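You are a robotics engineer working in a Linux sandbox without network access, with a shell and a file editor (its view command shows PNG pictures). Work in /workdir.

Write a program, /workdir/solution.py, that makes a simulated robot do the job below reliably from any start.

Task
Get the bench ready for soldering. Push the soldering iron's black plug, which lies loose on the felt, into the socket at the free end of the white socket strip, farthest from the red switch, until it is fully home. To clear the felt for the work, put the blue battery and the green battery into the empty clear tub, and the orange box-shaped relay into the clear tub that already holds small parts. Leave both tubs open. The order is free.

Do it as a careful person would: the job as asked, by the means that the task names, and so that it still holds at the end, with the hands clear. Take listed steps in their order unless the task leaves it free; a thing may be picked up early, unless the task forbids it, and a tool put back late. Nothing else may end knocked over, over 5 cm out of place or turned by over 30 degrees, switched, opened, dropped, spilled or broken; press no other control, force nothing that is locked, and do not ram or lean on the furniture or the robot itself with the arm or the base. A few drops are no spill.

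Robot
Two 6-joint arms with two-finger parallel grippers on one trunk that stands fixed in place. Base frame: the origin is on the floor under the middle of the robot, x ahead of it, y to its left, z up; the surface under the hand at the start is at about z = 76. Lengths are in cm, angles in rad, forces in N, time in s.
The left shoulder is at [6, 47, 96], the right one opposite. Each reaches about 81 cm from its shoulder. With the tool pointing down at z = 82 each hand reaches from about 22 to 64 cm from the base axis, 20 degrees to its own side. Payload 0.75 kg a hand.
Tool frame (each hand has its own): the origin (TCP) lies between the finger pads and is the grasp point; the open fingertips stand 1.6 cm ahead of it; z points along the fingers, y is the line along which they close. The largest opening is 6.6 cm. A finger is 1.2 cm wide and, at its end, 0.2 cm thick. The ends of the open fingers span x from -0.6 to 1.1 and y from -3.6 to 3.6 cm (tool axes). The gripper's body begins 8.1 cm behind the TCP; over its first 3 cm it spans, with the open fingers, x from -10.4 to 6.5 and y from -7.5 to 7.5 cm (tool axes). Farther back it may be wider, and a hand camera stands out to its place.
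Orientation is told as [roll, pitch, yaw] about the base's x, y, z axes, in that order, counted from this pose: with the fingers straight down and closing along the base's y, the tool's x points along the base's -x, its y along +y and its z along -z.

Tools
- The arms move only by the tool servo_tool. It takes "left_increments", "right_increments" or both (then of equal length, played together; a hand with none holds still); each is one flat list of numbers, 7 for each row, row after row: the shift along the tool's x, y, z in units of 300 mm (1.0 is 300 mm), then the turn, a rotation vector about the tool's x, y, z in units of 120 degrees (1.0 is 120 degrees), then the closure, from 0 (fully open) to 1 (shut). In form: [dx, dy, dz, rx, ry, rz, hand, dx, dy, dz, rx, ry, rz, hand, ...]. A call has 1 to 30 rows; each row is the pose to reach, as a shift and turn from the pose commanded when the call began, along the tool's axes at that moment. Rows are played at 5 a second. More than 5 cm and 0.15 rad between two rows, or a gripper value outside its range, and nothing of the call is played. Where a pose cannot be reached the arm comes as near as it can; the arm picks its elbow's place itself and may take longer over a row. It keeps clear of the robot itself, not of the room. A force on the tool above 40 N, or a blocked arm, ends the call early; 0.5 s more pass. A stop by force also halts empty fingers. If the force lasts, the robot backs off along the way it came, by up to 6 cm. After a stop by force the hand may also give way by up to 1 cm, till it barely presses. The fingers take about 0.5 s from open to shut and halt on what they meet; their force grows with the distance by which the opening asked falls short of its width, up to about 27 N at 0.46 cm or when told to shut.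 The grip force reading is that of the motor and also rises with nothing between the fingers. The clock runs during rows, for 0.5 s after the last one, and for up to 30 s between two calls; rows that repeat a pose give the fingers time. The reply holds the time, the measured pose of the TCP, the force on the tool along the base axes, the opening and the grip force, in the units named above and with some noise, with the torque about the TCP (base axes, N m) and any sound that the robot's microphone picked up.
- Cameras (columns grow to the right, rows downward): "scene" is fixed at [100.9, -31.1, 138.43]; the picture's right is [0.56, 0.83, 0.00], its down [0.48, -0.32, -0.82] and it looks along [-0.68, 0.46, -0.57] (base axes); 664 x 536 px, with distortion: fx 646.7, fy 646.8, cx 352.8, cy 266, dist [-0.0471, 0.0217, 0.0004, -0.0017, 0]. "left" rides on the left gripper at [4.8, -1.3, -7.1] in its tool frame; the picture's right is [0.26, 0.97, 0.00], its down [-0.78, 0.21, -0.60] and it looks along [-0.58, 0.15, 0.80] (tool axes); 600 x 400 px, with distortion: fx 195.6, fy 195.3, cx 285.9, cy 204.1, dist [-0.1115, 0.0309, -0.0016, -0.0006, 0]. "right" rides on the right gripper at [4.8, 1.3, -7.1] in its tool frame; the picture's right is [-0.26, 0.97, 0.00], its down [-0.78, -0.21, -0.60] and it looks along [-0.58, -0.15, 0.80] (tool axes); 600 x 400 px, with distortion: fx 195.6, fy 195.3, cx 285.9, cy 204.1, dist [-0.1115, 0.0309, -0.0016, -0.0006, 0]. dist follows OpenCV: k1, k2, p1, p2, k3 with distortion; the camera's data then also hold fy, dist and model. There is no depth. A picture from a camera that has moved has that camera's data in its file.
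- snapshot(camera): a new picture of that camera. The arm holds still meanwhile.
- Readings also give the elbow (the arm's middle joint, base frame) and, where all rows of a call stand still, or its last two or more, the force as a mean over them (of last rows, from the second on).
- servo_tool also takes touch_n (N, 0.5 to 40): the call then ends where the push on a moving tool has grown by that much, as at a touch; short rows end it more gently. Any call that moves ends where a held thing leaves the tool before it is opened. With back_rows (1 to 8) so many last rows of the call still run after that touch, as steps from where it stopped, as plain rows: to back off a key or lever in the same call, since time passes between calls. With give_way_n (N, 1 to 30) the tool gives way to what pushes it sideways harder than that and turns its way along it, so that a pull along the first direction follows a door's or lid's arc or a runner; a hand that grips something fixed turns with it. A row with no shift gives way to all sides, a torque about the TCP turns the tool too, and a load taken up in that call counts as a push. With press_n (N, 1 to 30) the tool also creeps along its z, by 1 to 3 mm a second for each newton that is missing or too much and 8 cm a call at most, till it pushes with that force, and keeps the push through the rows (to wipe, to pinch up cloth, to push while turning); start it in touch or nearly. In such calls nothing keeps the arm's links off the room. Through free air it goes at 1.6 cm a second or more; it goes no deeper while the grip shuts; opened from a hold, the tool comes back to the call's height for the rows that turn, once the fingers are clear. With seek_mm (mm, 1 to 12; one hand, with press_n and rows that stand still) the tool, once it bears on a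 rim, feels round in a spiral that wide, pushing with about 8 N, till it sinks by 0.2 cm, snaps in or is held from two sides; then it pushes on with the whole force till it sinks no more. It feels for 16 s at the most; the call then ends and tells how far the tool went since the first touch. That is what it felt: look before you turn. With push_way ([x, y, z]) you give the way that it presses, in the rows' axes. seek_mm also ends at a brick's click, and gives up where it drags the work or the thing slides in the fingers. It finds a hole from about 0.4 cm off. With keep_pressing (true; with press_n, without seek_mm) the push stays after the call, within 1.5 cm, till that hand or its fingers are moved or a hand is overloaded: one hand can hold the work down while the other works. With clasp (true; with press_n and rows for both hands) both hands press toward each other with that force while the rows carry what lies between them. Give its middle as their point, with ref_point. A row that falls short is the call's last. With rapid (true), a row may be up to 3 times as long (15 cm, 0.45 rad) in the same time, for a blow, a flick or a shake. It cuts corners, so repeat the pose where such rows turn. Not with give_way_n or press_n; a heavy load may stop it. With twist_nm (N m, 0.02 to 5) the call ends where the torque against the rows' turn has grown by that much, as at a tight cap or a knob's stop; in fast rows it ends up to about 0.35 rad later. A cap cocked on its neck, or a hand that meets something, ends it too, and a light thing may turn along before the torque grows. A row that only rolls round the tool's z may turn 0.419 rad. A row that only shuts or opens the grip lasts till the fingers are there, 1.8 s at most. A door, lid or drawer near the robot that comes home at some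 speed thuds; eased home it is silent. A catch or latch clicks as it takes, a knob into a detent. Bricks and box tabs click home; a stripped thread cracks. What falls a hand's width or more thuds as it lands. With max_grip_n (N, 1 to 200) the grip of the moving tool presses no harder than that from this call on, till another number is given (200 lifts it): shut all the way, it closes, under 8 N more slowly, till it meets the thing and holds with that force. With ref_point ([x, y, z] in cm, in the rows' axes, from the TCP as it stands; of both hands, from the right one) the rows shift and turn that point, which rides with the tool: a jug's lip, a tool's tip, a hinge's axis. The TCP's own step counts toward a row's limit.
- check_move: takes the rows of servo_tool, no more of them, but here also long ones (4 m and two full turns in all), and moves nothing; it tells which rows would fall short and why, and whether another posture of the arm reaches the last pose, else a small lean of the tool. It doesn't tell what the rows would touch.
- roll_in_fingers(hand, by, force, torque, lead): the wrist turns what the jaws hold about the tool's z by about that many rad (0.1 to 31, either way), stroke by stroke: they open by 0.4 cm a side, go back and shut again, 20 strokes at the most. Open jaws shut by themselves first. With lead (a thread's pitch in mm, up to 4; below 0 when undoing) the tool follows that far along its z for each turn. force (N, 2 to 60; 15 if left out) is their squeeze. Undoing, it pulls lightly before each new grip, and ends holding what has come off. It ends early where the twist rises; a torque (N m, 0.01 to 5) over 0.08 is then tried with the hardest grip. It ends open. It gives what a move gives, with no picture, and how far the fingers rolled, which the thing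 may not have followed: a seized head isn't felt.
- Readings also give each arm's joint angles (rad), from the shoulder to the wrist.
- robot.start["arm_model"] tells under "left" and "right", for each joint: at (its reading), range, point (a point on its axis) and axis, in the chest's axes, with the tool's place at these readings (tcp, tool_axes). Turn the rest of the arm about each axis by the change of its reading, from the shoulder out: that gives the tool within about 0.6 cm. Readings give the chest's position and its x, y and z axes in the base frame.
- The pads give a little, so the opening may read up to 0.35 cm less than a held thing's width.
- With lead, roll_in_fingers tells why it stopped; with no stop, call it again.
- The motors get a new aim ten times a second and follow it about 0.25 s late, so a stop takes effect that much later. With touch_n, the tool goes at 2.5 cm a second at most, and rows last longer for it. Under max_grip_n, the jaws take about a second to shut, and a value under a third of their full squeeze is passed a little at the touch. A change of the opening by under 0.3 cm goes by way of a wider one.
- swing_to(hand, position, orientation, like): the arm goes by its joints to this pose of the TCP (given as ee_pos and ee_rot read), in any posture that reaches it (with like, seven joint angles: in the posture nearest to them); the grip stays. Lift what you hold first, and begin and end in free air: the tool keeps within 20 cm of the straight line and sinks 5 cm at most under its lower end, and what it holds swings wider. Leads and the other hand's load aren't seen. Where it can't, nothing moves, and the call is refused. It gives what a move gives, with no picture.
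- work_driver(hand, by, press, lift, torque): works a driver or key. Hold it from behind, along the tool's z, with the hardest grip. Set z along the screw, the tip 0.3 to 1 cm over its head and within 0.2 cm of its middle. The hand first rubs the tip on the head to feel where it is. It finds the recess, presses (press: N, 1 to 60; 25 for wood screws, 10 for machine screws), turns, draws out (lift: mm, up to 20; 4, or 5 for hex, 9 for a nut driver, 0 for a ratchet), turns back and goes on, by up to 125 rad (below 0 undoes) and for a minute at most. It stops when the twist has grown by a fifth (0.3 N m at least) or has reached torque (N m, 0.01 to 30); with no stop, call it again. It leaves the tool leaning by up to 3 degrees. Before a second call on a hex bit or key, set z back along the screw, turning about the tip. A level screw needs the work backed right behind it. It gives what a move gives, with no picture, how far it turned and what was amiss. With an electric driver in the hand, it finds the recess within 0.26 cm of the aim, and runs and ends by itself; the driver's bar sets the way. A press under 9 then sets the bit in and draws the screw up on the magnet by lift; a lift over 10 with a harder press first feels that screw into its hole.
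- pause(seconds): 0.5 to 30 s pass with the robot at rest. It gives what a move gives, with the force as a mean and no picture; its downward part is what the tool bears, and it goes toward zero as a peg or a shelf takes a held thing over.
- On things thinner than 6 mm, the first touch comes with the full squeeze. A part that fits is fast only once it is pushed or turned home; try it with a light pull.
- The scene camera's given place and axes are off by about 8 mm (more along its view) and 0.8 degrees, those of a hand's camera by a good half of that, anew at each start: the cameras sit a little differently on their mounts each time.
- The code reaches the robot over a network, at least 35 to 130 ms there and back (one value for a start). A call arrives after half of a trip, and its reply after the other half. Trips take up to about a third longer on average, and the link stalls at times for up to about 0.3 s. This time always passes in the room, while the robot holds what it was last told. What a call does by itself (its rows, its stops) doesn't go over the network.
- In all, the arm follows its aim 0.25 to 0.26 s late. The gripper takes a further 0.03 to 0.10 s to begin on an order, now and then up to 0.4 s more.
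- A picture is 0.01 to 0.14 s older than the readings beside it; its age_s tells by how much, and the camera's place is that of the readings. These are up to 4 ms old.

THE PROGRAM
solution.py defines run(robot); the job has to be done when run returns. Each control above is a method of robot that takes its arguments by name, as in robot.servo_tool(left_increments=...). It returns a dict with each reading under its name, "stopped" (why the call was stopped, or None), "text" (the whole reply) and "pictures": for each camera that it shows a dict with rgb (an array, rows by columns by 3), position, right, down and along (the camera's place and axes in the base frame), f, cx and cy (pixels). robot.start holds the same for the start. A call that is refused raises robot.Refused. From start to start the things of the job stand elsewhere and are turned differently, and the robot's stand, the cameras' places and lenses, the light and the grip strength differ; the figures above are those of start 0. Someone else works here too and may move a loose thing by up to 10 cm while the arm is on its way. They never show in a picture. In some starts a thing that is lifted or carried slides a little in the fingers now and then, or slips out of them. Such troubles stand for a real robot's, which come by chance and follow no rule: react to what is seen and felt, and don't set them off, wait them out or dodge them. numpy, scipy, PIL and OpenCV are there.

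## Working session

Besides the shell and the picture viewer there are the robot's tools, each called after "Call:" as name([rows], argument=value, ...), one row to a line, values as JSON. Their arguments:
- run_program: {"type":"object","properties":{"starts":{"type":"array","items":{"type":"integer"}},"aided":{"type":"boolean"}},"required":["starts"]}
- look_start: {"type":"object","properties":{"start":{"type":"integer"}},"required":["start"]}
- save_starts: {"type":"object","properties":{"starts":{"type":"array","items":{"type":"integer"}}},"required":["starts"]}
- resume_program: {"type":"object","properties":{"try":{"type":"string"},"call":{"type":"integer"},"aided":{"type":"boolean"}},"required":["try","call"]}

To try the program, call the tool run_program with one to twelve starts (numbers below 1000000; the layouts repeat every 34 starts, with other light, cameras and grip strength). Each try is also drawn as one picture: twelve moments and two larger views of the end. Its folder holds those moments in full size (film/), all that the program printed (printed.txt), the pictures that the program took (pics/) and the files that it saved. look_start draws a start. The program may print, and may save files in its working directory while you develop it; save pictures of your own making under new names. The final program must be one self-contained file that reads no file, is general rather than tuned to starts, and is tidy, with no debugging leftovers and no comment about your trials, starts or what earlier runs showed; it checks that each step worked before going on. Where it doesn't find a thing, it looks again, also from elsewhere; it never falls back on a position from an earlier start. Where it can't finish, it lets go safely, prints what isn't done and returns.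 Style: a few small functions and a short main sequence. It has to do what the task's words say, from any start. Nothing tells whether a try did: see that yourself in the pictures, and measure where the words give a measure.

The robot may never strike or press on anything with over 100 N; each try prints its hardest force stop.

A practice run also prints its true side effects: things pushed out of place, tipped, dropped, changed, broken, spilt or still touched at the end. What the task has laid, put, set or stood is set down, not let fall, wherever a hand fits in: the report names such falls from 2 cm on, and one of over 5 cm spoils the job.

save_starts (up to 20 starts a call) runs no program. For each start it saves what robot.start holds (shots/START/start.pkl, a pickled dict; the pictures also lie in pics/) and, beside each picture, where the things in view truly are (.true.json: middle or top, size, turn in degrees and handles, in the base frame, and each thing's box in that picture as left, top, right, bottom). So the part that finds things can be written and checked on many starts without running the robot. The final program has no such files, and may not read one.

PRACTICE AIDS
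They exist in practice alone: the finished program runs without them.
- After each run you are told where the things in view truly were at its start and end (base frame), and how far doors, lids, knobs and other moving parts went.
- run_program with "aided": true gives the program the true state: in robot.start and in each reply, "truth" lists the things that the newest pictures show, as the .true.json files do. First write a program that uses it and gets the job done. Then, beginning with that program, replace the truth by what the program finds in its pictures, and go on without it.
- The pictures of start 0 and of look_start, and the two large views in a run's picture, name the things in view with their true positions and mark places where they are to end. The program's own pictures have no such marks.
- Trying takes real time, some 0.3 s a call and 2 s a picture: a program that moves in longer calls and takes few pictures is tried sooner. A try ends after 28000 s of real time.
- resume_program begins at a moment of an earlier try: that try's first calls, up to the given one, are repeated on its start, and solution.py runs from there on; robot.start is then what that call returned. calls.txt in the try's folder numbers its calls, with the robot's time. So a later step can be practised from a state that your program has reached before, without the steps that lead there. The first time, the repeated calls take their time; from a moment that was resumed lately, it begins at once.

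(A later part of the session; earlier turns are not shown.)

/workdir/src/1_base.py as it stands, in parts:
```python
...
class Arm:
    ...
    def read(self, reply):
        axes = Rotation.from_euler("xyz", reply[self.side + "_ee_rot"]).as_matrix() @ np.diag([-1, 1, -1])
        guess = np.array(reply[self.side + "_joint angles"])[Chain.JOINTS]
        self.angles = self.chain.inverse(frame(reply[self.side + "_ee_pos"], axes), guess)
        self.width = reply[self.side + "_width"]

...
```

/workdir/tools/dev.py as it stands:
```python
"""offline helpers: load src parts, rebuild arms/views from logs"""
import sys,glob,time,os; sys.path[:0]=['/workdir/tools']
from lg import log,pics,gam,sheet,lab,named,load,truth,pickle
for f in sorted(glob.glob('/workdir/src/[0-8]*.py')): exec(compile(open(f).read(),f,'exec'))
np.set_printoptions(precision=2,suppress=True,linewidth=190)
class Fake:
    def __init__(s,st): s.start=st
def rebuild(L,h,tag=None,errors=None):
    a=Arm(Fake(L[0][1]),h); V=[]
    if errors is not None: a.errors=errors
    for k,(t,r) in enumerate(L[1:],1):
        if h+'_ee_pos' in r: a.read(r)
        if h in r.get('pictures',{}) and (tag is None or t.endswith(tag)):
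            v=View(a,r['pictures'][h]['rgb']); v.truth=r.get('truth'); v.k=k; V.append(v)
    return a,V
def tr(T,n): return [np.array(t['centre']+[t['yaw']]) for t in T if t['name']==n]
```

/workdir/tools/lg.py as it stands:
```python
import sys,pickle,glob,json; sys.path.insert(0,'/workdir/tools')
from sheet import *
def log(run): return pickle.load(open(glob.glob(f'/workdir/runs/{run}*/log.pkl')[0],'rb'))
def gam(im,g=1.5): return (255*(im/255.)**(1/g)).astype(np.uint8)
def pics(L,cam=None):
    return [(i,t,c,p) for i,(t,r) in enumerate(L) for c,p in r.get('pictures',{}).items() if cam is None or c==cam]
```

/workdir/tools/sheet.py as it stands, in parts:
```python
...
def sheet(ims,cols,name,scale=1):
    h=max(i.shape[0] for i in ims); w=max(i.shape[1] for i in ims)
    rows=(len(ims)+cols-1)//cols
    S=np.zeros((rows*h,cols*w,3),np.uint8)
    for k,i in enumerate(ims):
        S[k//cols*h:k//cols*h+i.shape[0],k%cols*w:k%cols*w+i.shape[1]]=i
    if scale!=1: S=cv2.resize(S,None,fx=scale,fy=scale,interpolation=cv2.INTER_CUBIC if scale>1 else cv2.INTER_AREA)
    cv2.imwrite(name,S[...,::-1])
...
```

Call:
run_program(starts=[68,69,70,71,72,73,74,75,76,77,78,79], aided=true)

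```text
start 68: the program ran to its end; ended at 122 s after 84 calls; force stops 0; side effects: none; picture: runs/012_start68/film.png
truly, at the start (base frame, cm): soldering iron plug middle [47.5, 0.8, 78.2], turned -87.0 degrees; socket middle [65.0, 19.0, 79.6], turned 90.0 degrees; penlight battery middle [53.5, 12.3, 76.7], turned 114.0 degrees; lidded spare tub middle [40.9, 11.3, 78.7], turned -43.0 degrees; penlight battery middle [57.8, 18.9, 76.7], turned -49.0 degrees; orange power relay middle [49.8, -21.1, 77.0], turned -20.0 degrees; clear parts tub middle [49.0, -11.0, 78.8], turned 90.0 degrees; small yellow transformer middle [46.4, -10.2, 77.0], turned 55.0 degrees; blue relay middle [49.1, -11.1, 78.3], turned -128.0 degrees; pale yellow disc capacitor middle [48.5, -8.9, 77.6], turned 109.0 degrees; black capacitor middle [47.3, -13.3, 77.0], turned -145.0 degrees; dark purple capacitor middle [48.1, -10.8, 77.0], turned 140.0 degrees; long black capacitor middle [49.9, -11.5, 77.0], turned 142.0 degrees; black transistor middle [49.0, -13.8, 76.6], turned 140.0 degrees; small black capacitor middle [50.9, -11.8, 76.9], turned 86.0 degrees; grey box fuse middle [50.1, -14.0, 76.6], turned 70.0 degrees
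truly, at the end (base frame, cm): soldering iron plug middle [47.5, 0.8, 78.2], turned -87.0 degrees; socket middle [65.0, 19.0, 79.6], turned 90.0 degrees; penlight battery middle [53.5, 12.3, 76.7], turned 114.0 degrees; lidded spare tub middle [40.9, 11.3, 78.7], turned -43.0 degrees; penlight battery middle [57.8, 18.9, 76.7], turned -49.0 degrees; orange power relay middle [49.8, -21.1, 77.0], turned -20.0 degrees; clear parts tub middle [49.0, -11.0, 78.8], turned 90.0 degrees; cross screwdriver middle [35.0, -45.0, 77.5], turned 90.0 degrees; fume fan middle [44.0, 64.5, 95.9], turned 0.0 degrees; fume fan cord middle [52.9, 47.1, 77.0]; black capacitor middle [47.3, -13.3, 77.0], turned -145.0 degrees; black transistor middle [49.0, -13.8, 76.6], turned 140.0 degrees; steel tweezers middle [59.2, -35.5, 76.4], turned 90.0 degrees; grey box fuse middle [50.1, -14.0, 76.6], turned 70.0 degrees; blue relay middle [49.1, -11.1, 78.3], turned -128.0 degrees; tweezers leg middle [59.8, -36.4, 76.4], turned to -0.0 degrees (shut 0.0, open 5.0)
truly, parts that move: tweezers leg turns from 0 (shut) to 5 (open) degrees: -0 at the start, -0 to -0 on the way, -0 at the end; fume fan vanes turns from 0 (shut) to 180 (open) degrees: -0 at the start, -0 to -0 on the way, -0 at the end; fume fan speed dial turns from 0 (shut) to 120 (open) degrees: 0 at the start, 0 to 0 on the way, 0 at the end; bench mains switch turns from -12 (shut) to 12 (open) degrees: -12 at the start, -12 to -12 on the way, -12 at the end; multimeter dial turns from 0 (shut) to 180 (open) degrees: 0 at the start, 0 to 0 on the way, 0 at the end

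start 69: the program ran to its end; ended at 116 s after 84 calls; force stops 0; side effects: none; picture: runs/012_start69/film.png
truly, at the start (base frame, cm): soldering iron plug middle [60.4, 9.8, 78.1], turned 125.0 degrees; socket middle [65.0, 19.0, 79.6], turned 90.0 degrees; penlight battery middle [35.0, -1.8, 76.7], turned -132.0 degrees; lidded spare tub middle [43.3, 24.2, 78.7], turned -150.0 degrees; penlight battery middle [54.9, 14.0, 76.7], turned -97.0 degrees; orange power relay middle [53.1, -24.4, 77.0], turned -99.0 degrees; clear parts tub middle [49.0, -11.0, 78.8], turned 90.0 degrees; small yellow transformer middle [46.4, -10.1, 77.0], turned 55.0 degrees; blue relay middle [49.1, -11.1, 78.3], turned -128.0 degrees; black capacitor middle [47.3, -13.3, 77.0], turned -145.0 degrees; dark green capacitor middle [47.1, -8.5, 77.0], turned 90.0 degrees; pale yellow disc capacitor middle [48.5, -8.9, 77.6], turned 109.0 degrees; dark purple capacitor middle [48.1, -10.8, 77.0], turned 140.0 degrees; long black capacitor middle [49.9, -11.5, 77.0], turned 142.0 degrees; small black capacitor middle [51.0, -11.8, 76.9], turned 86.0 degrees; red film capacitor middle [50.1, -8.1, 76.7], turned 160.0 degrees
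truly, at the end (base frame, cm): soldering iron plug middle [60.4, 9.8, 78.1], turned 125.0 degrees; socket middle [65.0, 19.0, 79.6], turned 90.0 degrees; penlight battery middle [35.0, -1.8, 76.7], turned -132.0 degrees; lidded spare tub middle [43.3, 24.2, 78.7], turned -150.0 degrees; penlight battery middle [54.9, 14.0, 76.7], turned -97.0 degrees; orange power relay middle [53.1, -24.4, 77.0], turned -99.0 degrees; clear parts tub middle [49.0, -11.0, 78.8], turned 90.0 degrees; cross screwdriver middle [35.0, -45.0, 77.5], turned 90.0 degrees; fume fan vanes middle [44.0, 60.3, 102.5], turned to -0.0 degrees (shut 0.0, open 180.0); fume fan speed dial middle [44.0, 57.5, 80.7], turned to 0.0 degrees (shut 0.0, open 120.0); fume fan middle [44.0, 64.5, 95.9], turned 0.0 degrees; third right parts cabinet drawer middle [11.5, 70.9, 102.2], slid to 0.0 (shut 0.0, open 12.5); second right parts cabinet drawer middle [11.5, 70.9, 109.5], slid to 0.0 (shut 0.0, open 12.5); fume fan cord middle [52.8, 47.1, 77.0]; bottom right parts cabinet drawer middle [11.5, 70.9, 94.9], slid to 0.0 (shut 0.0, open 12.5); black capacitor middle [47.3, -13.3, 77.0], turned -145.0 degrees
truly, parts that move: tweezers leg turns from 0 (shut) to 5 (open) degrees: -0 at the start, -0 to -0 on the way, -0 at the end; fume fan vanes turns from 0 (shut) to 180 (open) degrees: -0 at the start, -0 to -0 on the way, -0 at the end; fume fan speed dial turns from 0 (shut) to 120 (open) degrees: 0 at the start, 0 to 0 on the way, 0 at the end; second right parts cabinet drawer slides from 0 (shut) to 125 (open) mm: 0 at the start, 0 to 0 on the way, 0 at the end; bottom right parts cabinet drawer slides from 0 (shut) to 125 (open) mm: 0 at the start, 0 to 0 on the way, 0 at the end; top right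 parts cabinet drawer slides from 0 (shut) to 125 (open) mm: 0 at the start, 0 to 0 on the way, 0 at the end; bench mains switch turns from -12 (shut) to 12 (open) degrees: -12 at the start, -12 to -12 on the way, -12 at the end; multimeter dial turns from 0 (shut) to 180 (open) degrees: 0 at the start, 0 to 0 on the way, 0 at the end

start 70: the program ran to its end; ended at 121 s after 84 calls; force stops 0; side effects: none; picture: runs/012_start70/film.png
truly, at the start (base frame, cm): soldering iron plug middle [51.7, 0.8, 78.1], turned 35.0 degrees; socket middle [65.0, 14.0, 79.6], turned 90.0 degrees; penlight battery middle [34.2, 9.8, 76.7], turned 0.0 degrees; lidded spare tub middle [34.5, 21.2, 78.7], turned 117.0 degrees; penlight battery middle [56.2, 16.6, 76.7], turned -157.0 degrees; orange power relay middle [30.5, -31.3, 77.0], turned -86.0 degrees; clear parts tub middle [49.0, -16.0, 78.8], turned 90.0 degrees; small yellow transformer middle [46.4, -15.1, 77.0], turned 55.0 degrees; dark green capacitor middle [47.1, -13.5, 77.0], turned 90.0 degrees; pale yellow disc capacitor middle [48.5, -13.9, 77.6], turned 109.0 degrees; blue relay middle [49.1, -16.1, 78.3], turned -128.0 degrees; dark purple capacitor middle [48.1, -15.8, 77.0], turned 140.0 degrees; black capacitor middle [47.3, -18.3, 77.0], turned -145.0 degrees; long black capacitor middle [49.9, -16.5, 77.0], turned 142.0 degrees; black transistor middle [49.0, -18.8, 76.6], turned 140.0 degrees; grey box fuse middle [50.2, -19.0, 76.6], turned 70.0 degrees
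truly, at the end (base frame, cm): soldering iron plug middle [51.7, 0.8, 78.1], turned 35.0 degrees; socket middle [65.0, 14.0, 79.6], turned 90.0 degrees; penlight battery middle [34.2, 9.8, 76.7], turned 0.0 degrees; lidded spare tub middle [34.5, 21.2, 78.7], turned 117.0 degrees; penlight battery middle [56.2, 16.6, 76.7], turned -157.0 degrees; orange power relay middle [30.5, -31.3, 77.0], turned -86.0 degrees; clear parts tub middle [49.0, -16.0, 78.8], turned 90.0 degrees; cross screwdriver middle [35.0, -50.0, 77.5], turned 90.0 degrees; fume fan middle [44.0, 59.5, 95.9], turned 0.0 degrees; fume fan cord middle [52.8, 42.1, 77.0]; black capacitor middle [47.3, -18.3, 77.0], turned -145.0 degrees; black transistor middle [49.0, -18.8, 76.6], turned 140.0 degrees; blue relay middle [49.1, -16.1, 78.3], turned -128.0 degrees; small yellow transformer middle [46.4, -15.1, 77.0], turned 55.0 degrees; grey box fuse middle [50.2, -19.0, 76.6], turned 70.0 degrees; dark purple capacitor middle [48.1, -15.8, 77.0], turned 140.0 degrees
truly, parts that move: fume fan vanes turns from 0 (shut) to 180 (open) degrees: -0 at the start, -0 to -0 on the way, -0 at the end; fume fan speed dial turns from 0 (shut) to 120 (open) degrees: 0 at the start, 0 to 0 on the way, 0 at the end; bottom right parts cabinet drawer slides from 0 (shut) to 125 (open) mm: 0 at the start, 0 to 0 on the way, 0 at the end; bench mains switch turns from -12 (shut) to 12 (open) degrees: -12 at the start, -12 to -12 on the way, -12 at the end; multimeter dial turns from 0 (shut) to 180 (open) degrees: 0 at the start, 0 to 0 on the way, 0 at the end; tweezers leg turns from 0 (shut) to 5 (open) degrees: -0 at the start, -0 to -0 on the way, -0 at the end

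start 71: the program ran to its end; ended at 124 s after 84 calls; force stops 0; side effects: none; picture: runs/012_start71/film.png
truly, at the start (base frame, cm): soldering iron plug middle [45.9, -2.4, 78.1], turned 77.0 degrees; socket middle [65.0, 19.0, 79.6], turned 90.0 degrees; penlight battery middle [34.1, 1.0, 76.7], turned -17.0 degrees; lidded spare tub middle [33.8, 13.7, 78.7], turned -158.0 degrees; penlight battery middle [52.4, 22.8, 76.7], turned 142.0 degrees; orange power relay middle [41.2, -34.2, 77.0], turned 103.0 degrees; clear parts tub middle [49.0, -11.0, 78.8], turned 90.0 degrees; black capacitor middle [47.3, -13.3, 77.0], turned -145.0 degrees; blue relay middle [49.1, -11.1, 78.3], turned -128.0 degrees; small yellow transformer middle [46.4, -10.1, 77.0], turned 55.0 degrees; black transistor middle [49.0, -13.8, 76.6], turned 140.0 degrees; dark purple capacitor middle [48.1, -10.8, 77.0], turned 140.0 degrees; pale yellow disc capacitor middle [48.5, -8.9, 77.6], turned 109.0 degrees; dark green capacitor middle [47.1, -8.5, 77.0], turned 90.0 degrees; grey box fuse middle [50.2, -14.0, 76.6], turned 70.0 degrees; long black capacitor middle [49.9, -11.5, 77.0], turned 142.0 degrees
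truly, at the end (base frame, cm): soldering iron plug middle [45.9, -2.4, 78.1], turned 77.0 degrees; socket middle [65.0, 19.0, 79.6], turned 90.0 degrees; penlight battery middle [34.1, 1.0, 76.7], turned -17.0 degrees; lidded spare tub middle [33.8, 13.7, 78.7], turned -158.0 degrees; penlight battery middle [52.4, 22.8, 76.7], turned 142.0 degrees; orange power relay middle [41.2, -34.2, 77.0], turned 103.0 degrees; clear parts tub middle [49.0, -11.0, 78.8], turned 90.0 degrees; cross screwdriver middle [35.0, -45.0, 77.5], turned 90.0 degrees; fume fan middle [44.0, 64.5, 95.9], turned 0.0 degrees; fume fan cord middle [52.8, 47.1, 77.0]; bottom right parts cabinet drawer middle [11.5, 70.9, 94.9], slid to 0.0 (shut 0.0, open 12.5); black capacitor middle [47.3, -13.3, 77.0], turned -145.0 degrees; steel tweezers middle [59.2, -35.5, 76.4], turned 90.0 degrees; black transistor middle [49.0, -13.8, 76.6], turned 140.0 degrees; tweezers leg middle [59.8, -36.3, 76.4], turned to -0.0 degrees (shut 0.0, open 5.0); grey box fuse middle [50.2, -14.0, 76.6], turned 70.0 degrees
truly, parts that move: fume fan vanes turns from 0 (shut) to 180 (open) degrees: -0 at the start, -0 to -0 on the way, -0 at the end; fume fan speed dial turns from 0 (shut) to 120 (open) degrees: 0 at the start, 0 to 0 on the way, 0 at the end; bottom right parts cabinet drawer slides from 0 (shut) to 125 (open) mm: 0 at the start, 0 to 0 on the way, 0 at the end; bench mains switch turns from -12 (shut) to 12 (open) degrees: -12 at the start, -12 to -12 on the way, -12 at the end; multimeter dial turns from 0 (shut) to 180 (open) degrees: 0 at the start, 0 to 0 on the way, 0 at the end; tweezers leg turns from 0 (shut) to 5 (open) degrees: -0 at the start, -0 to -0 on the way, -0 at the end

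start 72: the program ran to its end; ended at 121 s after 84 calls; force stops 0; side effects: none; picture: runs/012_start72/film.png
truly, at the start (base frame, cm): soldering iron plug middle [57.8, 10.9, 78.1], turned 18.0 degrees; socket middle [65.0, 19.0, 79.6], turned 90.0 degrees; penlight battery middle [32.7, -3.6, 76.7], turned -147.0 degrees; lidded spare tub middle [36.5, 15.6, 78.7], turned -96.0 degrees; penlight battery middle [52.9, 21.1, 76.7], turned -155.0 degrees; orange power relay middle [44.3, -27.9, 77.0], turned -4.0 degrees; clear parts tub middle [49.0, -11.0, 78.8], turned 90.0 degrees; small yellow transformer middle [46.4, -10.1, 77.0], turned 55.0 degrees; blue relay middle [49.1, -11.1, 78.3], turned -128.0 degrees; black capacitor middle [47.3, -13.3, 77.0], turned -145.0 degrees; pale yellow disc capacitor middle [48.5, -8.9, 77.6], turned 109.0 degrees; dark purple capacitor middle [48.1, -10.8, 77.0], turned 140.0 degrees; dark grey inductor middle [48.7, -8.8, 76.9], turned 90.0 degrees; long black capacitor middle [49.9, -11.5, 77.0], turned 142.0 degrees; grey box fuse middle [50.2, -14.0, 76.6], turned 70.0 degrees; small black capacitor middle [51.0, -11.8, 76.9], turned 86.0 degrees
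truly, at the end (base frame, cm): soldering iron plug middle [57.8, 10.9, 78.1], turned 18.0 degrees; socket middle [65.0, 19.0, 79.6], turned 90.0 degrees; penlight battery middle [32.7, -3.6, 76.7], turned -147.0 degrees; lidded spare tub middle [36.5, 15.6, 78.7], turned -96.0 degrees; penlight battery middle [52.9, 21.1, 76.7], turned -155.0 degrees; orange power relay middle [44.3, -27.9, 77.0], turned -4.0 degrees; clear parts tub middle [49.0, -11.0, 78.8], turned 90.0 degrees; cross screwdriver middle [35.0, -45.0, 77.5], turned 90.0 degrees; fume fan cord middle [52.8, 47.1, 77.0]; black capacitor middle [47.3, -13.3, 77.0], turned -145.0 degrees; steel tweezers middle [59.2, -35.5, 76.4], turned 90.0 degrees; grey box fuse middle [50.2, -14.0, 76.6], turned 70.0 degrees; blue relay middle [49.1, -11.1, 78.3], turned -128.0 degrees; tweezers leg middle [59.8, -36.3, 76.4], turned to -0.0 degrees (shut 0.0, open 5.0); small yellow transformer middle [46.4, -10.1, 77.0], turned 55.0 degrees; black flux brush middle [56.9, -22.8, 76.4], turned 93.0 degrees
truly, parts that move: fume fan vanes turns from 0 (shut) to 180 (open) degrees: -0 at the start, -0 to -0 on the way, -0 at the end; fume fan speed dial turns from 0 (shut) to 120 (open) degrees: 0 at the start, 0 to 0 on the way, 0 at the end; tweezers leg turns from 0 (shut) to 5 (open) degrees: -0 at the start, -0 to -0 on the way, -0 at the end; bench mains switch turns from -12 (shut) to 12 (open) degrees: -12 at the start, -12 to -12 on the way, -12 at the end; multimeter dial turns from 0 (shut) to 180 (open) degrees: 0 at the start, 0 to 0 on the way, 0 at the end

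start 73: the program ran to its end; ended at 118 s after 84 calls; force stops 0; side effects: none; picture: runs/012_start73/film.png
truly, at the start (base frame, cm): soldering iron plug middle [57.8, 7.0, 78.1], turned 124.0 degrees; socket middle [65.0, 19.0, 79.6], turned 90.0 degrees; penlight battery middle [47.1, 2.6, 76.7], turned -167.0 degrees; lidded spare tub middle [38.9, 21.2, 78.7], turned -12.0 degrees; penlight battery middle [51.2, 14.1, 76.7], turned 83.0 degrees; orange power relay middle [33.6, -23.3, 77.0], turned 54.0 degrees; clear parts tub middle [49.0, -11.0, 78.8], turned 90.0 degrees; small yellow transformer middle [46.4, -10.2, 77.0], turned 55.0 degrees; blue relay middle [49.1, -11.1, 78.3], turned -128.0 degrees; dark green capacitor middle [47.1, -8.5, 77.0], turned 90.0 degrees; black capacitor middle [47.3, -13.3, 77.0], turned -145.0 degrees; pale yellow disc capacitor middle [48.5, -8.9, 77.6], turned 109.0 degrees; dark purple capacitor middle [48.1, -10.8, 77.0], turned 140.0 degrees; fume fan vanes middle [44.0, 60.3, 102.5], turned to -0.0 degrees (shut 0.0, open 180.0); black transistor middle [49.0, -13.8, 76.6], turned 140.0 degrees; long black capacitor middle [49.9, -11.5, 77.0], turned 142.0 degrees
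truly, at the end (base frame, cm): soldering iron plug middle [57.8, 7.0, 78.1], turned 124.0 degrees; socket middle [65.0, 19.0, 79.6], turned 90.0 degrees; penlight battery middle [47.1, 2.6, 76.7], turned -167.0 degrees; lidded spare tub middle [38.9, 21.2, 78.7], turned -12.0 degrees; penlight battery middle [51.2, 14.1, 76.7], turned 83.0 degrees; orange power relay middle [33.6, -23.3, 77.0], turned 54.0 degrees; clear parts tub middle [49.0, -11.0, 78.8], turned 90.0 degrees; cross screwdriver middle [35.0, -45.0, 77.5], turned 90.0 degrees; fume fan speed dial middle [44.0, 57.5, 80.7], turned to 0.0 degrees (shut 0.0, open 120.0); fume fan middle [44.0, 64.5, 95.9], turned 0.0 degrees; fume fan cord middle [52.9, 47.1, 77.0]; black capacitor middle [47.3, -13.3, 77.0], turned -145.0 degrees; black transistor middle [49.0, -13.8, 76.6], turned 140.0 degrees; steel tweezers middle [59.2, -35.5, 76.4], turned 90.0 degrees; blue relay middle [49.1, -11.1, 78.3], turned -128.0 degrees; tweezers leg middle [59.8, -36.4, 76.4], turned to -0.0 degrees (shut 0.0, open 5.0)
truly, parts that move: fume fan vanes turns from 0 (shut) to 180 (open) degrees: -0 at the start, -0 to -0 on the way, -0 at the end; tweezers leg turns from 0 (shut) to 5 (open) degrees: -0 at the start, -0 to -0 on the way, -0 at the end; fume fan speed dial turns from 0 (shut) to 120 (open) degrees: 0 at the start, 0 to 0 on the way, 0 at the end; bench mains switch turns from -12 (shut) to 12 (open) degrees: -12 at the start, -12 to -12 on the way, -12 at the end; multimeter dial turns from 0 (shut) to 180 (open) degrees: 0 at the start, 0 to 0 on the way, 0 at the end

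start 74: the program ran to its end; ended at 121 s after 84 calls; force stops 0; side effects: none; picture: runs/012_start74/film.png
truly, at the start (base frame, cm): soldering iron plug middle [47.4, 5.5, 78.1], turned -153.0 degrees; socket middle [65.0, 14.0, 79.6], turned 90.0 degrees; penlight battery middle [32.8, -7.6, 76.7], turned -168.0 degrees; lidded spare tub middle [34.3, 16.4, 78.7], turned -116.0 degrees; penlight battery middle [47.0, 20.2, 76.7], turned -162.0 degrees; orange power relay middle [48.7, -38.6, 77.0], turned 179.0 degrees; clear parts tub middle [49.0, -16.0, 78.8], turned 90.0 degrees; small yellow transformer middle [46.4, -15.2, 77.0], turned 55.0 degrees; blue relay middle [49.1, -16.1, 78.3], turned -128.0 degrees; black capacitor middle [47.3, -18.3, 77.0], turned -145.0 degrees; pale yellow disc capacitor middle [48.5, -13.9, 77.6], turned 109.0 degrees; dark purple capacitor middle [48.1, -15.8, 77.0], turned 140.0 degrees; dark grey inductor middle [48.7, -13.8, 76.9], turned 90.0 degrees; long black capacitor middle [49.9, -16.5, 77.0], turned 142.0 degrees; red film capacitor middle [50.1, -13.1, 76.7], turned 160.0 degrees; black flux brush middle [56.9, -27.8, 76.4], turned 93.0 degrees
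truly, at the end (base frame, cm): soldering iron plug middle [47.4, 5.5, 78.1], turned -153.0 degrees; socket middle [65.0, 14.0, 79.6], turned 90.0 degrees; penlight battery middle [32.8, -7.6, 76.7], turned -168.0 degrees; lidded spare tub middle [35.9, 7.6, 78.7], turned -110.0 degrees; penlight battery middle [47.0, 20.2, 76.7], turned -162.0 degrees; orange power relay middle [48.7, -38.6, 77.0], turned 179.0 degrees; clear parts tub middle [49.0, -16.0, 78.8], turned 90.0 degrees; fume fan vanes middle [44.0, 55.3, 102.5], turned to -0.0 degrees (shut 0.0, open 180.0); cross screwdriver middle [35.0, -50.0, 77.5], turned 90.0 degrees; fume fan speed dial middle [44.0, 52.5, 80.7], turned to 0.0 degrees (shut 0.0, open 120.0); fume fan middle [44.0, 59.5, 95.9], turned 0.0 degrees; third right parts cabinet drawer middle [11.5, 65.9, 102.2], slid to 0.0 (shut 0.0, open 12.5); second right parts cabinet drawer middle [11.5, 65.9, 109.5], slid to 0.0 (shut 0.0, open 12.5); bottom right parts cabinet drawer middle [11.5, 65.9, 94.9], slid to 0.0 (shut 0.0, open 12.5); fume fan cord middle [52.9, 42.1, 77.0]; third third parts cabinet drawer middle [1.8, 65.9, 102.2], slid to 0.0 (shut 0.0, open 12.5)
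truly, parts that move: fume fan vanes turns from 0 (shut) to 180 (open) degrees: -0 at the start, -0 to -0 on the way, -0 at the end; fume fan speed dial turns from 0 (shut) to 120 (open) degrees: 0 at the start, 0 to 0 on the way, 0 at the end; third right parts cabinet drawer slides from 0 (shut) to 125 (open) mm: 0 at the start, 0 to 0 on the way, 0 at the end; second right parts cabinet drawer slides from 0 (shut) to 125 (open) mm: 0 at the start, 0 to 0 on the way, 0 at the end; bottom right parts cabinet drawer slides from 0 (shut) to 125 (open) mm: 0 at the start, 0 to 0 on the way, 0 at the end; top right parts cabinet drawer slides from 0 (shut) to 125 (open) mm: 0 at the start, 0 to 0 on the way, 0 at the end; bench mains switch turns from -12 (shut) to 12 (open) degrees: -12 at the start, -12 to -12 on the way, -12 at the end; multimeter dial turns from 0 (shut) to 180 (open) degrees: 0 at the start, 0 to 0 on the way, 0 at the end

start 75: the program ran to its end; ended at 119 s after 84 calls; force stops 0; side effects: none; picture: runs/012_start75/film.png
truly, at the start (base frame, cm): soldering iron plug middle [44.9, -0.9, 78.1], turned -102.0 degrees; socket middle [65.0, 19.0, 79.6], turned 90.0 degrees; penlight battery middle [54.4, -2.1, 76.7], turned -60.0 degrees; lidded spare tub middle [35.0, 14.7, 78.7], turned 107.0 degrees; penlight battery middle [58.8, 13.9, 76.7], turned -74.0 degrees; orange power relay middle [36.7, -19.7, 77.0], turned 130.0 degrees; clear parts tub middle [49.0, -11.0, 78.8], turned 90.0 degrees; dark green capacitor middle [47.1, -8.5, 77.0], turned 90.0 degrees; pale yellow disc capacitor middle [48.5, -8.9, 77.6], turned 109.0 degrees; dark grey inductor middle [48.7, -8.8, 76.9], turned 90.0 degrees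; fume fan plug middle [64.2, 36.6, 80.4], turned -90.0 degrees; red film capacitor middle [50.1, -8.1, 76.7], turned 160.0 degrees; small yellow transformer middle [46.4, -10.2, 77.0], turned 55.0 degrees; blue relay middle [49.1, -11.1, 78.3], turned -128.0 degrees; eight-pin chip middle [51.1, -9.1, 76.6], turned 140.0 degrees; dark purple capacitor middle [48.1, -10.8, 77.0], turned 140.0 degrees
truly, at the end (base frame, cm): soldering iron plug middle [44.9, -0.9, 78.1], turned -102.0 degrees; socket middle [65.0, 19.0, 79.6], turned 90.0 degrees; penlight battery middle [54.4, -2.1, 76.7], turned -60.0 degrees; lidded spare tub middle [35.0, 14.7, 78.7], turned 107.0 degrees; penlight battery middle [58.8, 13.9, 76.7], turned -74.0 degrees; orange power relay middle [36.7, -19.7, 77.0], turned 130.0 degrees; clear parts tub middle [49.0, -11.0, 78.8], turned 90.0 degrees; fume fan vanes middle [44.0, 60.3, 102.5], turned to -0.0 degrees (shut 0.0, open 180.0); cross screwdriver middle [35.0, -45.0, 77.5], turned 90.0 degrees; fume fan speed dial middle [44.0, 57.5, 80.7], turned to 0.0 degrees (shut 0.0, open 120.0); fume fan middle [44.0, 64.5, 95.9], turned 0.0 degrees; third right parts cabinet drawer middle [11.5, 70.9, 102.2], slid to 0.0 (shut 0.0, open 12.5); bottom right parts cabinet drawer middle [11.5, 70.9, 94.9], slid to 0.0 (shut 0.0, open 12.5); fume fan cord middle [52.9, 47.1, 77.0]; black capacitor middle [47.3, -13.3, 77.0], turned -145.0 degrees; black transistor middle [49.0, -13.8, 76.6], turned 140.0 degrees
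truly, parts that move: fume fan vanes turns from 0 (shut) to 180 (open) degrees: -0 at the start, -0 to -0 on the way, -0 at the end; fume fan speed dial turns from 0 (shut) to 120 (open) degrees: 0 at the start, 0 to 0 on the way, 0 at the end; third right parts cabinet drawer slides from 0 (shut) to 125 (open) mm: 0 at the start, 0 to 0 on the way, 0 at the end; bottom right parts cabinet drawer slides from 0 (shut) to 125 (open) mm: 0 at the start, 0 to 0 on the way, 0 at the end; bench mains switch turns from -12 (shut) to 12 (open) degrees: -12 at the start, -12 to -12 on the way, -12 at the end; multimeter dial turns from 0 (shut) to 180 (open) degrees: 0 at the start, 0 to 0 on the way, 0 at the end; tweezers leg turns from 0 (shut) to 5 (open) degrees: -0 at the start, -0 to -0 on the way, -0 at the end

start 76: the program ran to its end; ended at 125 s after 84 calls; force stops 0; side effects: none; picture: runs/012_start76/film.png
truly, at the start (base frame, cm): soldering iron plug middle [54.2, -3.0, 78.1], turned 140.0 degrees; socket middle [65.0, 14.0, 79.6], turned 90.0 degrees; penlight battery middle [43.6, 2.3, 76.7], turned 26.0 degrees; lidded spare tub middle [52.1, 23.0, 78.7], turned 124.0 degrees; penlight battery middle [57.9, 10.0, 76.7], turned 60.0 degrees; orange power relay middle [40.8, -34.1, 77.0], turned 138.0 degrees; clear parts tub middle [49.0, -16.0, 78.8], turned 90.0 degrees; small yellow transformer middle [46.4, -15.2, 77.0], turned 55.0 degrees; blue relay middle [49.1, -16.1, 78.3], turned -128.0 degrees; black capacitor middle [47.3, -18.3, 77.0], turned -145.0 degrees; pale yellow disc capacitor middle [48.5, -13.9, 77.6], turned 109.0 degrees; dark purple capacitor middle [48.1, -15.8, 77.0], turned 140.0 degrees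; black transistor middle [49.0, -18.8, 76.6], turned 140.0 degrees; long black capacitor middle [49.9, -16.5, 77.0], turned 142.0 degrees; grey box fuse middle [50.1, -19.0, 76.6], turned 70.0 degrees; small black capacitor middle [50.9, -16.8, 76.9], turned 86.0 degrees
truly, at the end (base frame, cm): soldering iron plug middle [54.2, -3.0, 78.1], turned 140.0 degrees; socket middle [65.0, 14.0, 79.6], turned 90.0 degrees; penlight battery middle [43.6, 2.3, 76.7], turned 26.0 degrees; lidded spare tub middle [52.1, 23.0, 78.7], turned 124.0 degrees; penlight battery middle [57.9, 10.0, 76.7], turned 60.0 degrees; orange power relay middle [40.8, -34.1, 77.0], turned 138.0 degrees; clear parts tub middle [49.0, -16.0, 78.8], turned 90.0 degrees; cross screwdriver middle [35.0, -50.0, 77.5], turned 90.0 degrees; fume fan middle [44.0, 59.5, 95.9], turned 0.0 degrees; fume fan cord middle [52.9, 42.1, 77.0]; black capacitor middle [47.3, -18.3, 77.0], turned -145.0 degrees; black transistor middle [49.0, -18.8, 76.6], turned 140.0 degrees; blue relay middle [49.1, -16.1, 78.3], turned -128.0 degrees; small yellow transformer middle [46.4, -15.2, 77.0], turned 55.0 degrees; grey box fuse middle [50.1, -19.0, 76.6], turned 70.0 degrees; dark purple capacitor middle [48.1, -15.8, 77.0], turned 140.0 degrees
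truly, parts that move: fume fan vanes turns from 0 (shut) to 180 (open) degrees: -0 at the start, -0 to -0 on the way, -0 at the end; fume fan speed dial turns from 0 (shut) to 120 (open) degrees: 0 at the start, 0 to 0 on the way, 0 at the end; bench mains switch turns from -12 (shut) to 12 (open) degrees: -12 at the start, -12 to -12 on the way, -12 at the end; multimeter dial turns from 0 (shut) to 180 (open) degrees: 0 at the start, 0 to 0 on the way, 0 at the end; tweezers leg turns from 0 (shut) to 5 (open) degrees: -0 at the start, -0 to -0 on the way, -0 at the end

start 77: the program ran to its end; ended at 117 s after 84 calls; force stops 0; side effects: none; picture: runs/012_start77/film.png
truly, at the start (base frame, cm): soldering iron plug middle [58.3, 10.0, 78.1], turned 71.0 degrees; socket middle [65.0, 19.0, 79.6], turned 90.0 degrees; penlight battery middle [46.7, 2.2, 76.7], turned -94.0 degrees; lidded spare tub middle [51.1, 26.2, 78.7], turned 104.0 degrees; penlight battery middle [55.9, 16.4, 76.7], turned 85.0 degrees; orange power relay middle [44.4, -32.4, 77.0], turned -169.0 degrees; clear parts tub middle [49.0, -11.0, 78.8], turned 90.0 degrees; small yellow transformer middle [46.4, -10.2, 77.0], turned 55.0 degrees; blue relay middle [49.1, -11.1, 78.3], turned -128.0 degrees; dark green capacitor middle [47.1, -8.5, 77.0], turned 90.0 degrees; pale yellow disc capacitor middle [48.5, -8.9, 77.6], turned 109.0 degrees; black capacitor middle [47.3, -13.3, 77.0], turned -145.0 degrees; dark purple capacitor middle [48.1, -10.8, 77.0], turned 140.0 degrees; dark grey inductor middle [48.7, -8.8, 76.9], turned 90.0 degrees; long black capacitor middle [49.9, -11.5, 77.0], turned 142.0 degrees; red film capacitor middle [50.1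, -8.1, 76.7], turned 160.0 degrees
truly, at the end (base frame, cm): soldering iron plug middle [58.3, 10.0, 78.1], turned 71.0 degrees; socket middle [65.0, 19.0, 79.6], turned 90.0 degrees; penlight battery middle [46.7, 2.2, 76.7], turned -94.0 degrees; lidded spare tub middle [51.1, 26.2, 78.7], turned 104.0 degrees; penlight battery middle [55.9, 16.4, 76.7], turned 85.0 degrees; orange power relay middle [44.4, -32.4, 77.0], turned -169.0 degrees; clear parts tub middle [49.0, -11.0, 78.8], turned 90.0 degrees; cross screwdriver middle [35.0, -45.0, 77.5], turned 90.0 degrees; fume fan cord middle [52.9, 47.1, 77.0]; black capacitor middle [47.3, -13.3, 77.0], turned -145.0 degrees; steel tweezers middle [59.2, -35.5, 76.4], turned 90.0 degrees; grey box fuse middle [50.1, -14.0, 76.6], turned 70.0 degrees; tweezers leg middle [59.8, -36.4, 76.4], turned to -0.0 degrees (shut 0.0, open 5.0); blue relay middle [49.1, -11.1, 78.3], turned -128.0 degrees; small yellow transformer middle [46.4, -10.2, 77.0], turned 55.0 degrees; black flux brush middle [56.9, -22.8, 76.4], turned 93.0 degrees
truly, parts that move: tweezers leg turns from 0 (shut) to 5 (open) degrees: -0 at the start, -0 to -0 on the way, -0 at the end; fume fan vanes turns from 0 (shut) to 180 (open) degrees: -0 at the start, -0 to -0 on the way, -0 at the end; fume fan speed dial turns from 0 (shut) to 120 (open) degrees: 0 at the start, 0 to 0 on the way, 0 at the end; bench mains switch turns from -12 (shut) to 12 (open) degrees: -12 at the start, -12 to -12 on the way, -12 at the end; multimeter dial turns from 0 (shut) to 180 (open) degrees: 0 at the start, 0 to 0 on the way, 0 at the end

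start 78: the program ran to its end; ended at 120 s after 84 calls; force stops 0; side effects: none; picture: runs/012_start78/film.png
truly, at the start (base frame, cm): soldering iron plug middle [47.6, -2.1, 78.1], turned -53.0 degrees; socket middle [65.0, 14.0, 79.6], turned 90.0 degrees; penlight battery middle [37.4, -9.7, 76.7], turned -76.0 degrees; lidded spare tub middle [34.0, 9.4, 78.7], turned -146.0 degrees; penlight battery middle [50.6, 21.2, 76.7], turned 169.0 degrees; orange power relay middle [32.5, -29.9, 77.0], turned 89.0 degrees; clear parts tub middle [49.0, -16.0, 78.8], turned 90.0 degrees; small yellow transformer middle [46.4, -15.2, 77.0], turned 55.0 degrees; dark green capacitor middle [47.1, -13.5, 77.0], turned 90.0 degrees; blue relay middle [49.1, -16.1, 78.3], turned -128.0 degrees; pale yellow disc capacitor middle [48.5, -13.9, 77.6], turned 109.0 degrees; black capacitor middle [47.3, -18.3, 77.0], turned -145.0 degrees; dark purple capacitor middle [48.1, -15.8, 77.0], turned 140.0 degrees; dark grey inductor middle [48.7, -13.8, 76.9], turned 90.0 degrees; black transistor middle [49.0, -18.8, 76.6], turned 140.0 degrees; long black capacitor middle [49.9, -16.5, 77.0], turned 142.0 degrees
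truly, at the end (base frame, cm): soldering iron plug middle [47.6, -2.1, 78.1], turned -53.0 degrees; socket middle [65.0, 14.0, 79.6], turned 90.0 degrees; penlight battery middle [37.4, -9.7, 76.7], turned -76.0 degrees; lidded spare tub middle [34.0, 9.4, 78.7], turned -146.0 degrees; penlight battery middle [50.6, 21.2, 76.7], turned 169.0 degrees; orange power relay middle [32.5, -29.9, 77.0], turned 89.0 degrees; clear parts tub middle [49.0, -16.0, 78.8], turned 90.0 degrees; fume fan vanes middle [44.0, 55.3, 102.5], turned to -0.0 degrees (shut 0.0, open 180.0); cross screwdriver middle [35.0, -50.0, 77.5], turned 90.0 degrees; fume fan speed dial middle [44.0, 52.5, 80.7], turned to 0.0 degrees (shut 0.0, open 120.0); fume fan middle [44.0, 59.5, 95.9], turned 0.0 degrees; third right parts cabinet drawer middle [11.5, 65.9, 102.2], slid to 0.0 (shut 0.0, open 12.5); bottom right parts cabinet drawer middle [11.5, 65.9, 94.9], slid to 0.0 (shut 0.0, open 12.5); fume fan cord middle [52.9, 42.1, 77.0]; black capacitor middle [47.3, -18.3, 77.0], turned -145.0 degrees; black transistor middle [49.0, -18.8, 76.6], turned 140.0 degrees
truly, parts that move: fume fan vanes turns from 0 (shut) to 180 (open) degrees: -0 at the start, -0 to -0 on the way, -0 at the end; fume fan speed dial turns from 0 (shut) to 120 (open) degrees: 0 at the start, 0 to 0 on the way, 0 at the end; third right parts cabinet drawer slides from 0 (shut) to 125 (open) mm: 0 at the start, 0 to 0 on the way, 0 at the end; bottom right parts cabinet drawer slides from 0 (shut) to 125 (open) mm: 0 at the start, 0 to 0 on the way, 0 at the end; third third parts cabinet drawer slides from 0 (shut) to 125 (open) mm: 0 at the start, 0 to 0 on the way, 0 at the end; bench mains switch turns from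 -12 (shut) to 12 (open) degrees: -12 at the start, -12 to -12 on the way, -12 at the end; multimeter dial turns from 0 (shut) to 180 (open) degrees: 0 at the start, 0 to 0 on the way, 0 at the end; tweezers leg turns from 0 (shut) to 5 (open) degrees: -0 at the start, -0 to -0 on the way, -0 at the end

start 79: the program ran to its end; ended at 121 s after 84 calls; force stops 0; side effects: none; picture: runs/012_start79/film.png
truly, at the start (base frame, cm): soldering iron plug middle [51.7, -1.0, 78.1], turned 167.0 degrees; socket middle [65.0, 14.0, 79.6], turned 90.0 degrees; penlight battery middle [33.7, -8.2, 76.7], turned -66.0 degrees; lidded spare tub middle [44.0, 20.3, 78.7], turned 153.0 degrees; penlight battery middle [45.3, 7.4, 76.7], turned 91.0 degrees; orange power relay middle [41.7, -26.2, 77.0], turned 61.0 degrees; clear parts tub middle [49.0, -16.0, 78.8], turned 90.0 degrees; small yellow transformer middle [46.4, -15.1, 77.0], turned 55.0 degrees; dark green capacitor middle [47.1, -13.5, 77.0], turned 90.0 degrees; blue relay middle [49.1, -16.1, 78.3], turned -128.0 degrees; pale yellow disc capacitor middle [48.5, -13.9, 77.6], turned 109.0 degrees; black capacitor middle [47.3, -18.3, 77.0], turned -145.0 degrees; dark purple capacitor middle [48.1, -15.8, 77.0], turned 140.0 degrees; dark grey inductor middle [48.7, -13.8, 76.9], turned 90.0 degrees; long black capacitor middle [49.9, -16.5, 77.0], turned 142.0 degrees; black transistor middle [49.0, -18.8, 76.6], turned 140.0 degrees
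truly, at the end (base frame, cm): soldering iron plug middle [51.7, -1.0, 78.1], turned 167.0 degrees; socket middle [65.0, 14.0, 79.6], turned 90.0 degrees; penlight battery middle [33.7, -8.2, 76.7], turned -66.0 degrees; lidded spare tub middle [44.0, 20.3, 78.7], turned 153.0 degrees; penlight battery middle [45.3, 7.4, 76.7], turned 91.0 degrees; orange power relay middle [41.7, -26.2, 77.0], turned 61.0 degrees; clear parts tub middle [49.0, -16.0, 78.8], turned 90.0 degrees; fume fan vanes middle [44.0, 55.3, 102.5], turned to -0.0 degrees (shut 0.0, open 180.0); fume fan middle [44.0, 59.5, 95.9], turned 0.0 degrees; fume fan speed dial middle [44.0, 52.5, 80.7], turned to 0.0 degrees (shut 0.0, open 120.0); cross screwdriver middle [35.0, -50.0, 77.5], turned 90.0 degrees; second right parts cabinet drawer middle [11.5, 65.9, 109.5], slid to 0.0 (shut 0.0, open 12.5); bottom right parts cabinet drawer middle [11.5, 65.9, 94.9], slid to 0.0 (shut 0.0, open 12.5); fume fan cord middle [52.8, 42.1, 77.0]; black capacitor middle [47.3, -18.3, 77.0], turned -145.0 degrees; third third parts cabinet drawer middle [1.8, 65.9, 102.2], slid to 0.0 (shut 0.0, open 12.5)
truly, parts that move: fume fan vanes turns from 0 (shut) to 180 (open) degrees: -0 at the start, -0 to -0 on the way, -0 at the end; fume fan speed dial turns from 0 (shut) to 120 (open) degrees: 0 at the start, 0 to 0 on the way, 0 at the end; third right parts cabinet drawer slides from 0 (shut) to 125 (open) mm: 0 at the start, 0 to 0 on the way, 0 at the end; second right parts cabinet drawer slides from 0 (shut) to 125 (open) mm: 0 at the start, 0 to 0 on the way, 0 at the end; bottom right parts cabinet drawer slides from 0 (shut) to 125 (open) mm: 0 at the start, 0 to 0 on the way, 0 at the end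; bench mains switch turns from -12 (shut) to 12 (open) degrees: -12 at the start, -12 to -12 on the way, -12 at the end; multimeter dial turns from 0 (shut) to 180 (open) degrees: 0 at the start, 0 to 0 on the way, 0 at the end; tweezers leg turns from 0 (shut) to 5 (open) degrees: -0 at the start, -0 to -0 on the way, -0 at the end
```

```bash
cd /workdir
for d in runs/012*; do grep -h "cal \|CAL" $d/dbg.txt | cut -c1-120; done; cat > /tmp/a.py <<'E'
exec(open('/workdir/tools/dev.py').read())
ims=[]
for s in range(68,80):
    L=log('012_start%d'%s)
    a,V=rebuild(L,'left','locate',L[0][1]['errors_left'])
    ims.append(lab(V[4].rgb[:260],s))
sheet(ims,3,'/workdir/view/a.png',1.0)
E
python /tmp/a.py
```

```text
[24] cal left [-0.6  -0.06 -0.03  0.25 -1.29  2.25] [-0.19 -0.3   0.84] [-0.25 -0.65 -0.64] [-0.07]
[75] cal right [ 0.68  0.27 -0.67  0.26 -2.01  0.67] [ 0.12  0.12 -0.19] [0.33 0.02 0.04] [-0.18]
[24] cal left [-0.57  0.58 -0.25 -6.41  0.11  1.55] [ 0.53 -0.07 -0.05] [-0.25  0.07 -0.22] [0.1]
[75] cal right [-0.52 -0.27  0.04  1.16 -1.07 -4.11] [-0.   -0.17  0.21] [ 0.05 -0.31 -0.59] [-0.17]
[24] cal left [ 0.42  0.24 -0.14 -1.88  0.17 -1.91] [0.2  0.13 0.08] [ 0.04 -0.03  0.09] [-0.02]
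[75] cal right [ 0.66 -0.11 -0.15 -0.29 -0.33  1.06] [-0.12  0.11  0.3 ] [ 0.49 -0.46 -0.22] [-0.2]
[24] cal left [ 0.03  0.24  0.12  0.13 -0.1   2.7 ] [ 0.09 -0.61  0.13] [-0.24  0.38  0.02] [0.27]
[75] cal right [-0.06  0.17  0.06  2.89  1.35  0.81] [-0.24  0.42  0.32] [-0.1  -0.06  0.09] [0.17]
[24] cal left [ 0.07  0.1   0.04  2.26  0.85 -3.3 ] [0.3  0.62 0.82] [-0.26 -0.26  0.03] [0.22]
[75] cal right [-0.29  0.48  0.31 -1.52  3.14  0.01] [ 0.49 -0.11 -0.08] [-0.39  0.05 -0.08] [0.35]
[24] cal left [-0.05  0.02 -0.33  2.5   1.17  1.96] [ 0.24 -0.16  0.18] [-0.27  0.21 -0.08] [-0.03]
[75] cal right [-0.16  0.26 -0.76 -0.57  1.11  0.18] [-0.13 -0.03  0.62] [-0.02 -0.13 -0.05] [-0.15]
[24] cal left [ 0.08  0.1   0.44 -1.15 -0.09 -0.62] [ 0.32 -0.33  0.35] [-0.46  0.01 -0.02] [0.29]
[75] cal right [-0.05  0.19  0.11  5.15 -0.67  4.07] [ 0.14 -0.17 -1.08] [ 0.22 -0.17  0.2 ] [0.42]
[24] cal left [-0.25  0.33 -0.36  0.82 -0.78 -4.03] [ 0.32  0.63 -0.03] [-0.03  0.2   0.43] [0.1]
[75] cal right [-0.47 -0.1  -0.72 -0.35 -0.03  1.57] [ 0.02 -0.19 -0.8 ] [-0.54 -0.17  0.01] [-0.47]
[24] cal left [ 0.34  0.24  0.46 -1.53 -0.38 -0.04] [ 0.04  0.12 -0.46] [ 0.07 -0.01 -0.01] [0.28]
[75] cal right [ 0.43  0.28  0.22 -3.76  1.29  2.51] [-0.15  0.4   0.55] [-0.17 -0.32  0.01] [0.07]
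[24] cal left [-0.78 -0.01  0.02 -2.08  0.02 -4.94] [-0.43  0.02  0.86] [-0.22 -0.35  0.28] [-0.07]
[75] cal right [ 0.11 -0.31 -0.34 -0.37  0.93 -0.22] [ 0.68  0.16 -0.34] [-0.02  0.22 -0.03] [-0.56]
[24] cal left [-1.16  0.42 -0.28 -4.41  2.1  -0.09] [ 0.34 -0.05  0.16] [-0.14  0.31  0.15] [0.09]
[75] cal right [-0.01  0.02  0.29  4.46 -0.49  0.01] [0.11 0.16 0.11] [-0.27  0.14  0.08] [0.25]
[24] cal left [-0.08  0.19 -0.53  6.89  2.07  0.67] [ 0.01 -0.46 -0.83] [-0.15  0.18  0.06] [0.19]
[75] cal right [-0.56  0.12 -0.07 -3.32  0.86 -1.49] [0.17 0.19 0.24] [ 0.15  0.07 -0.12] [-0.11]
```

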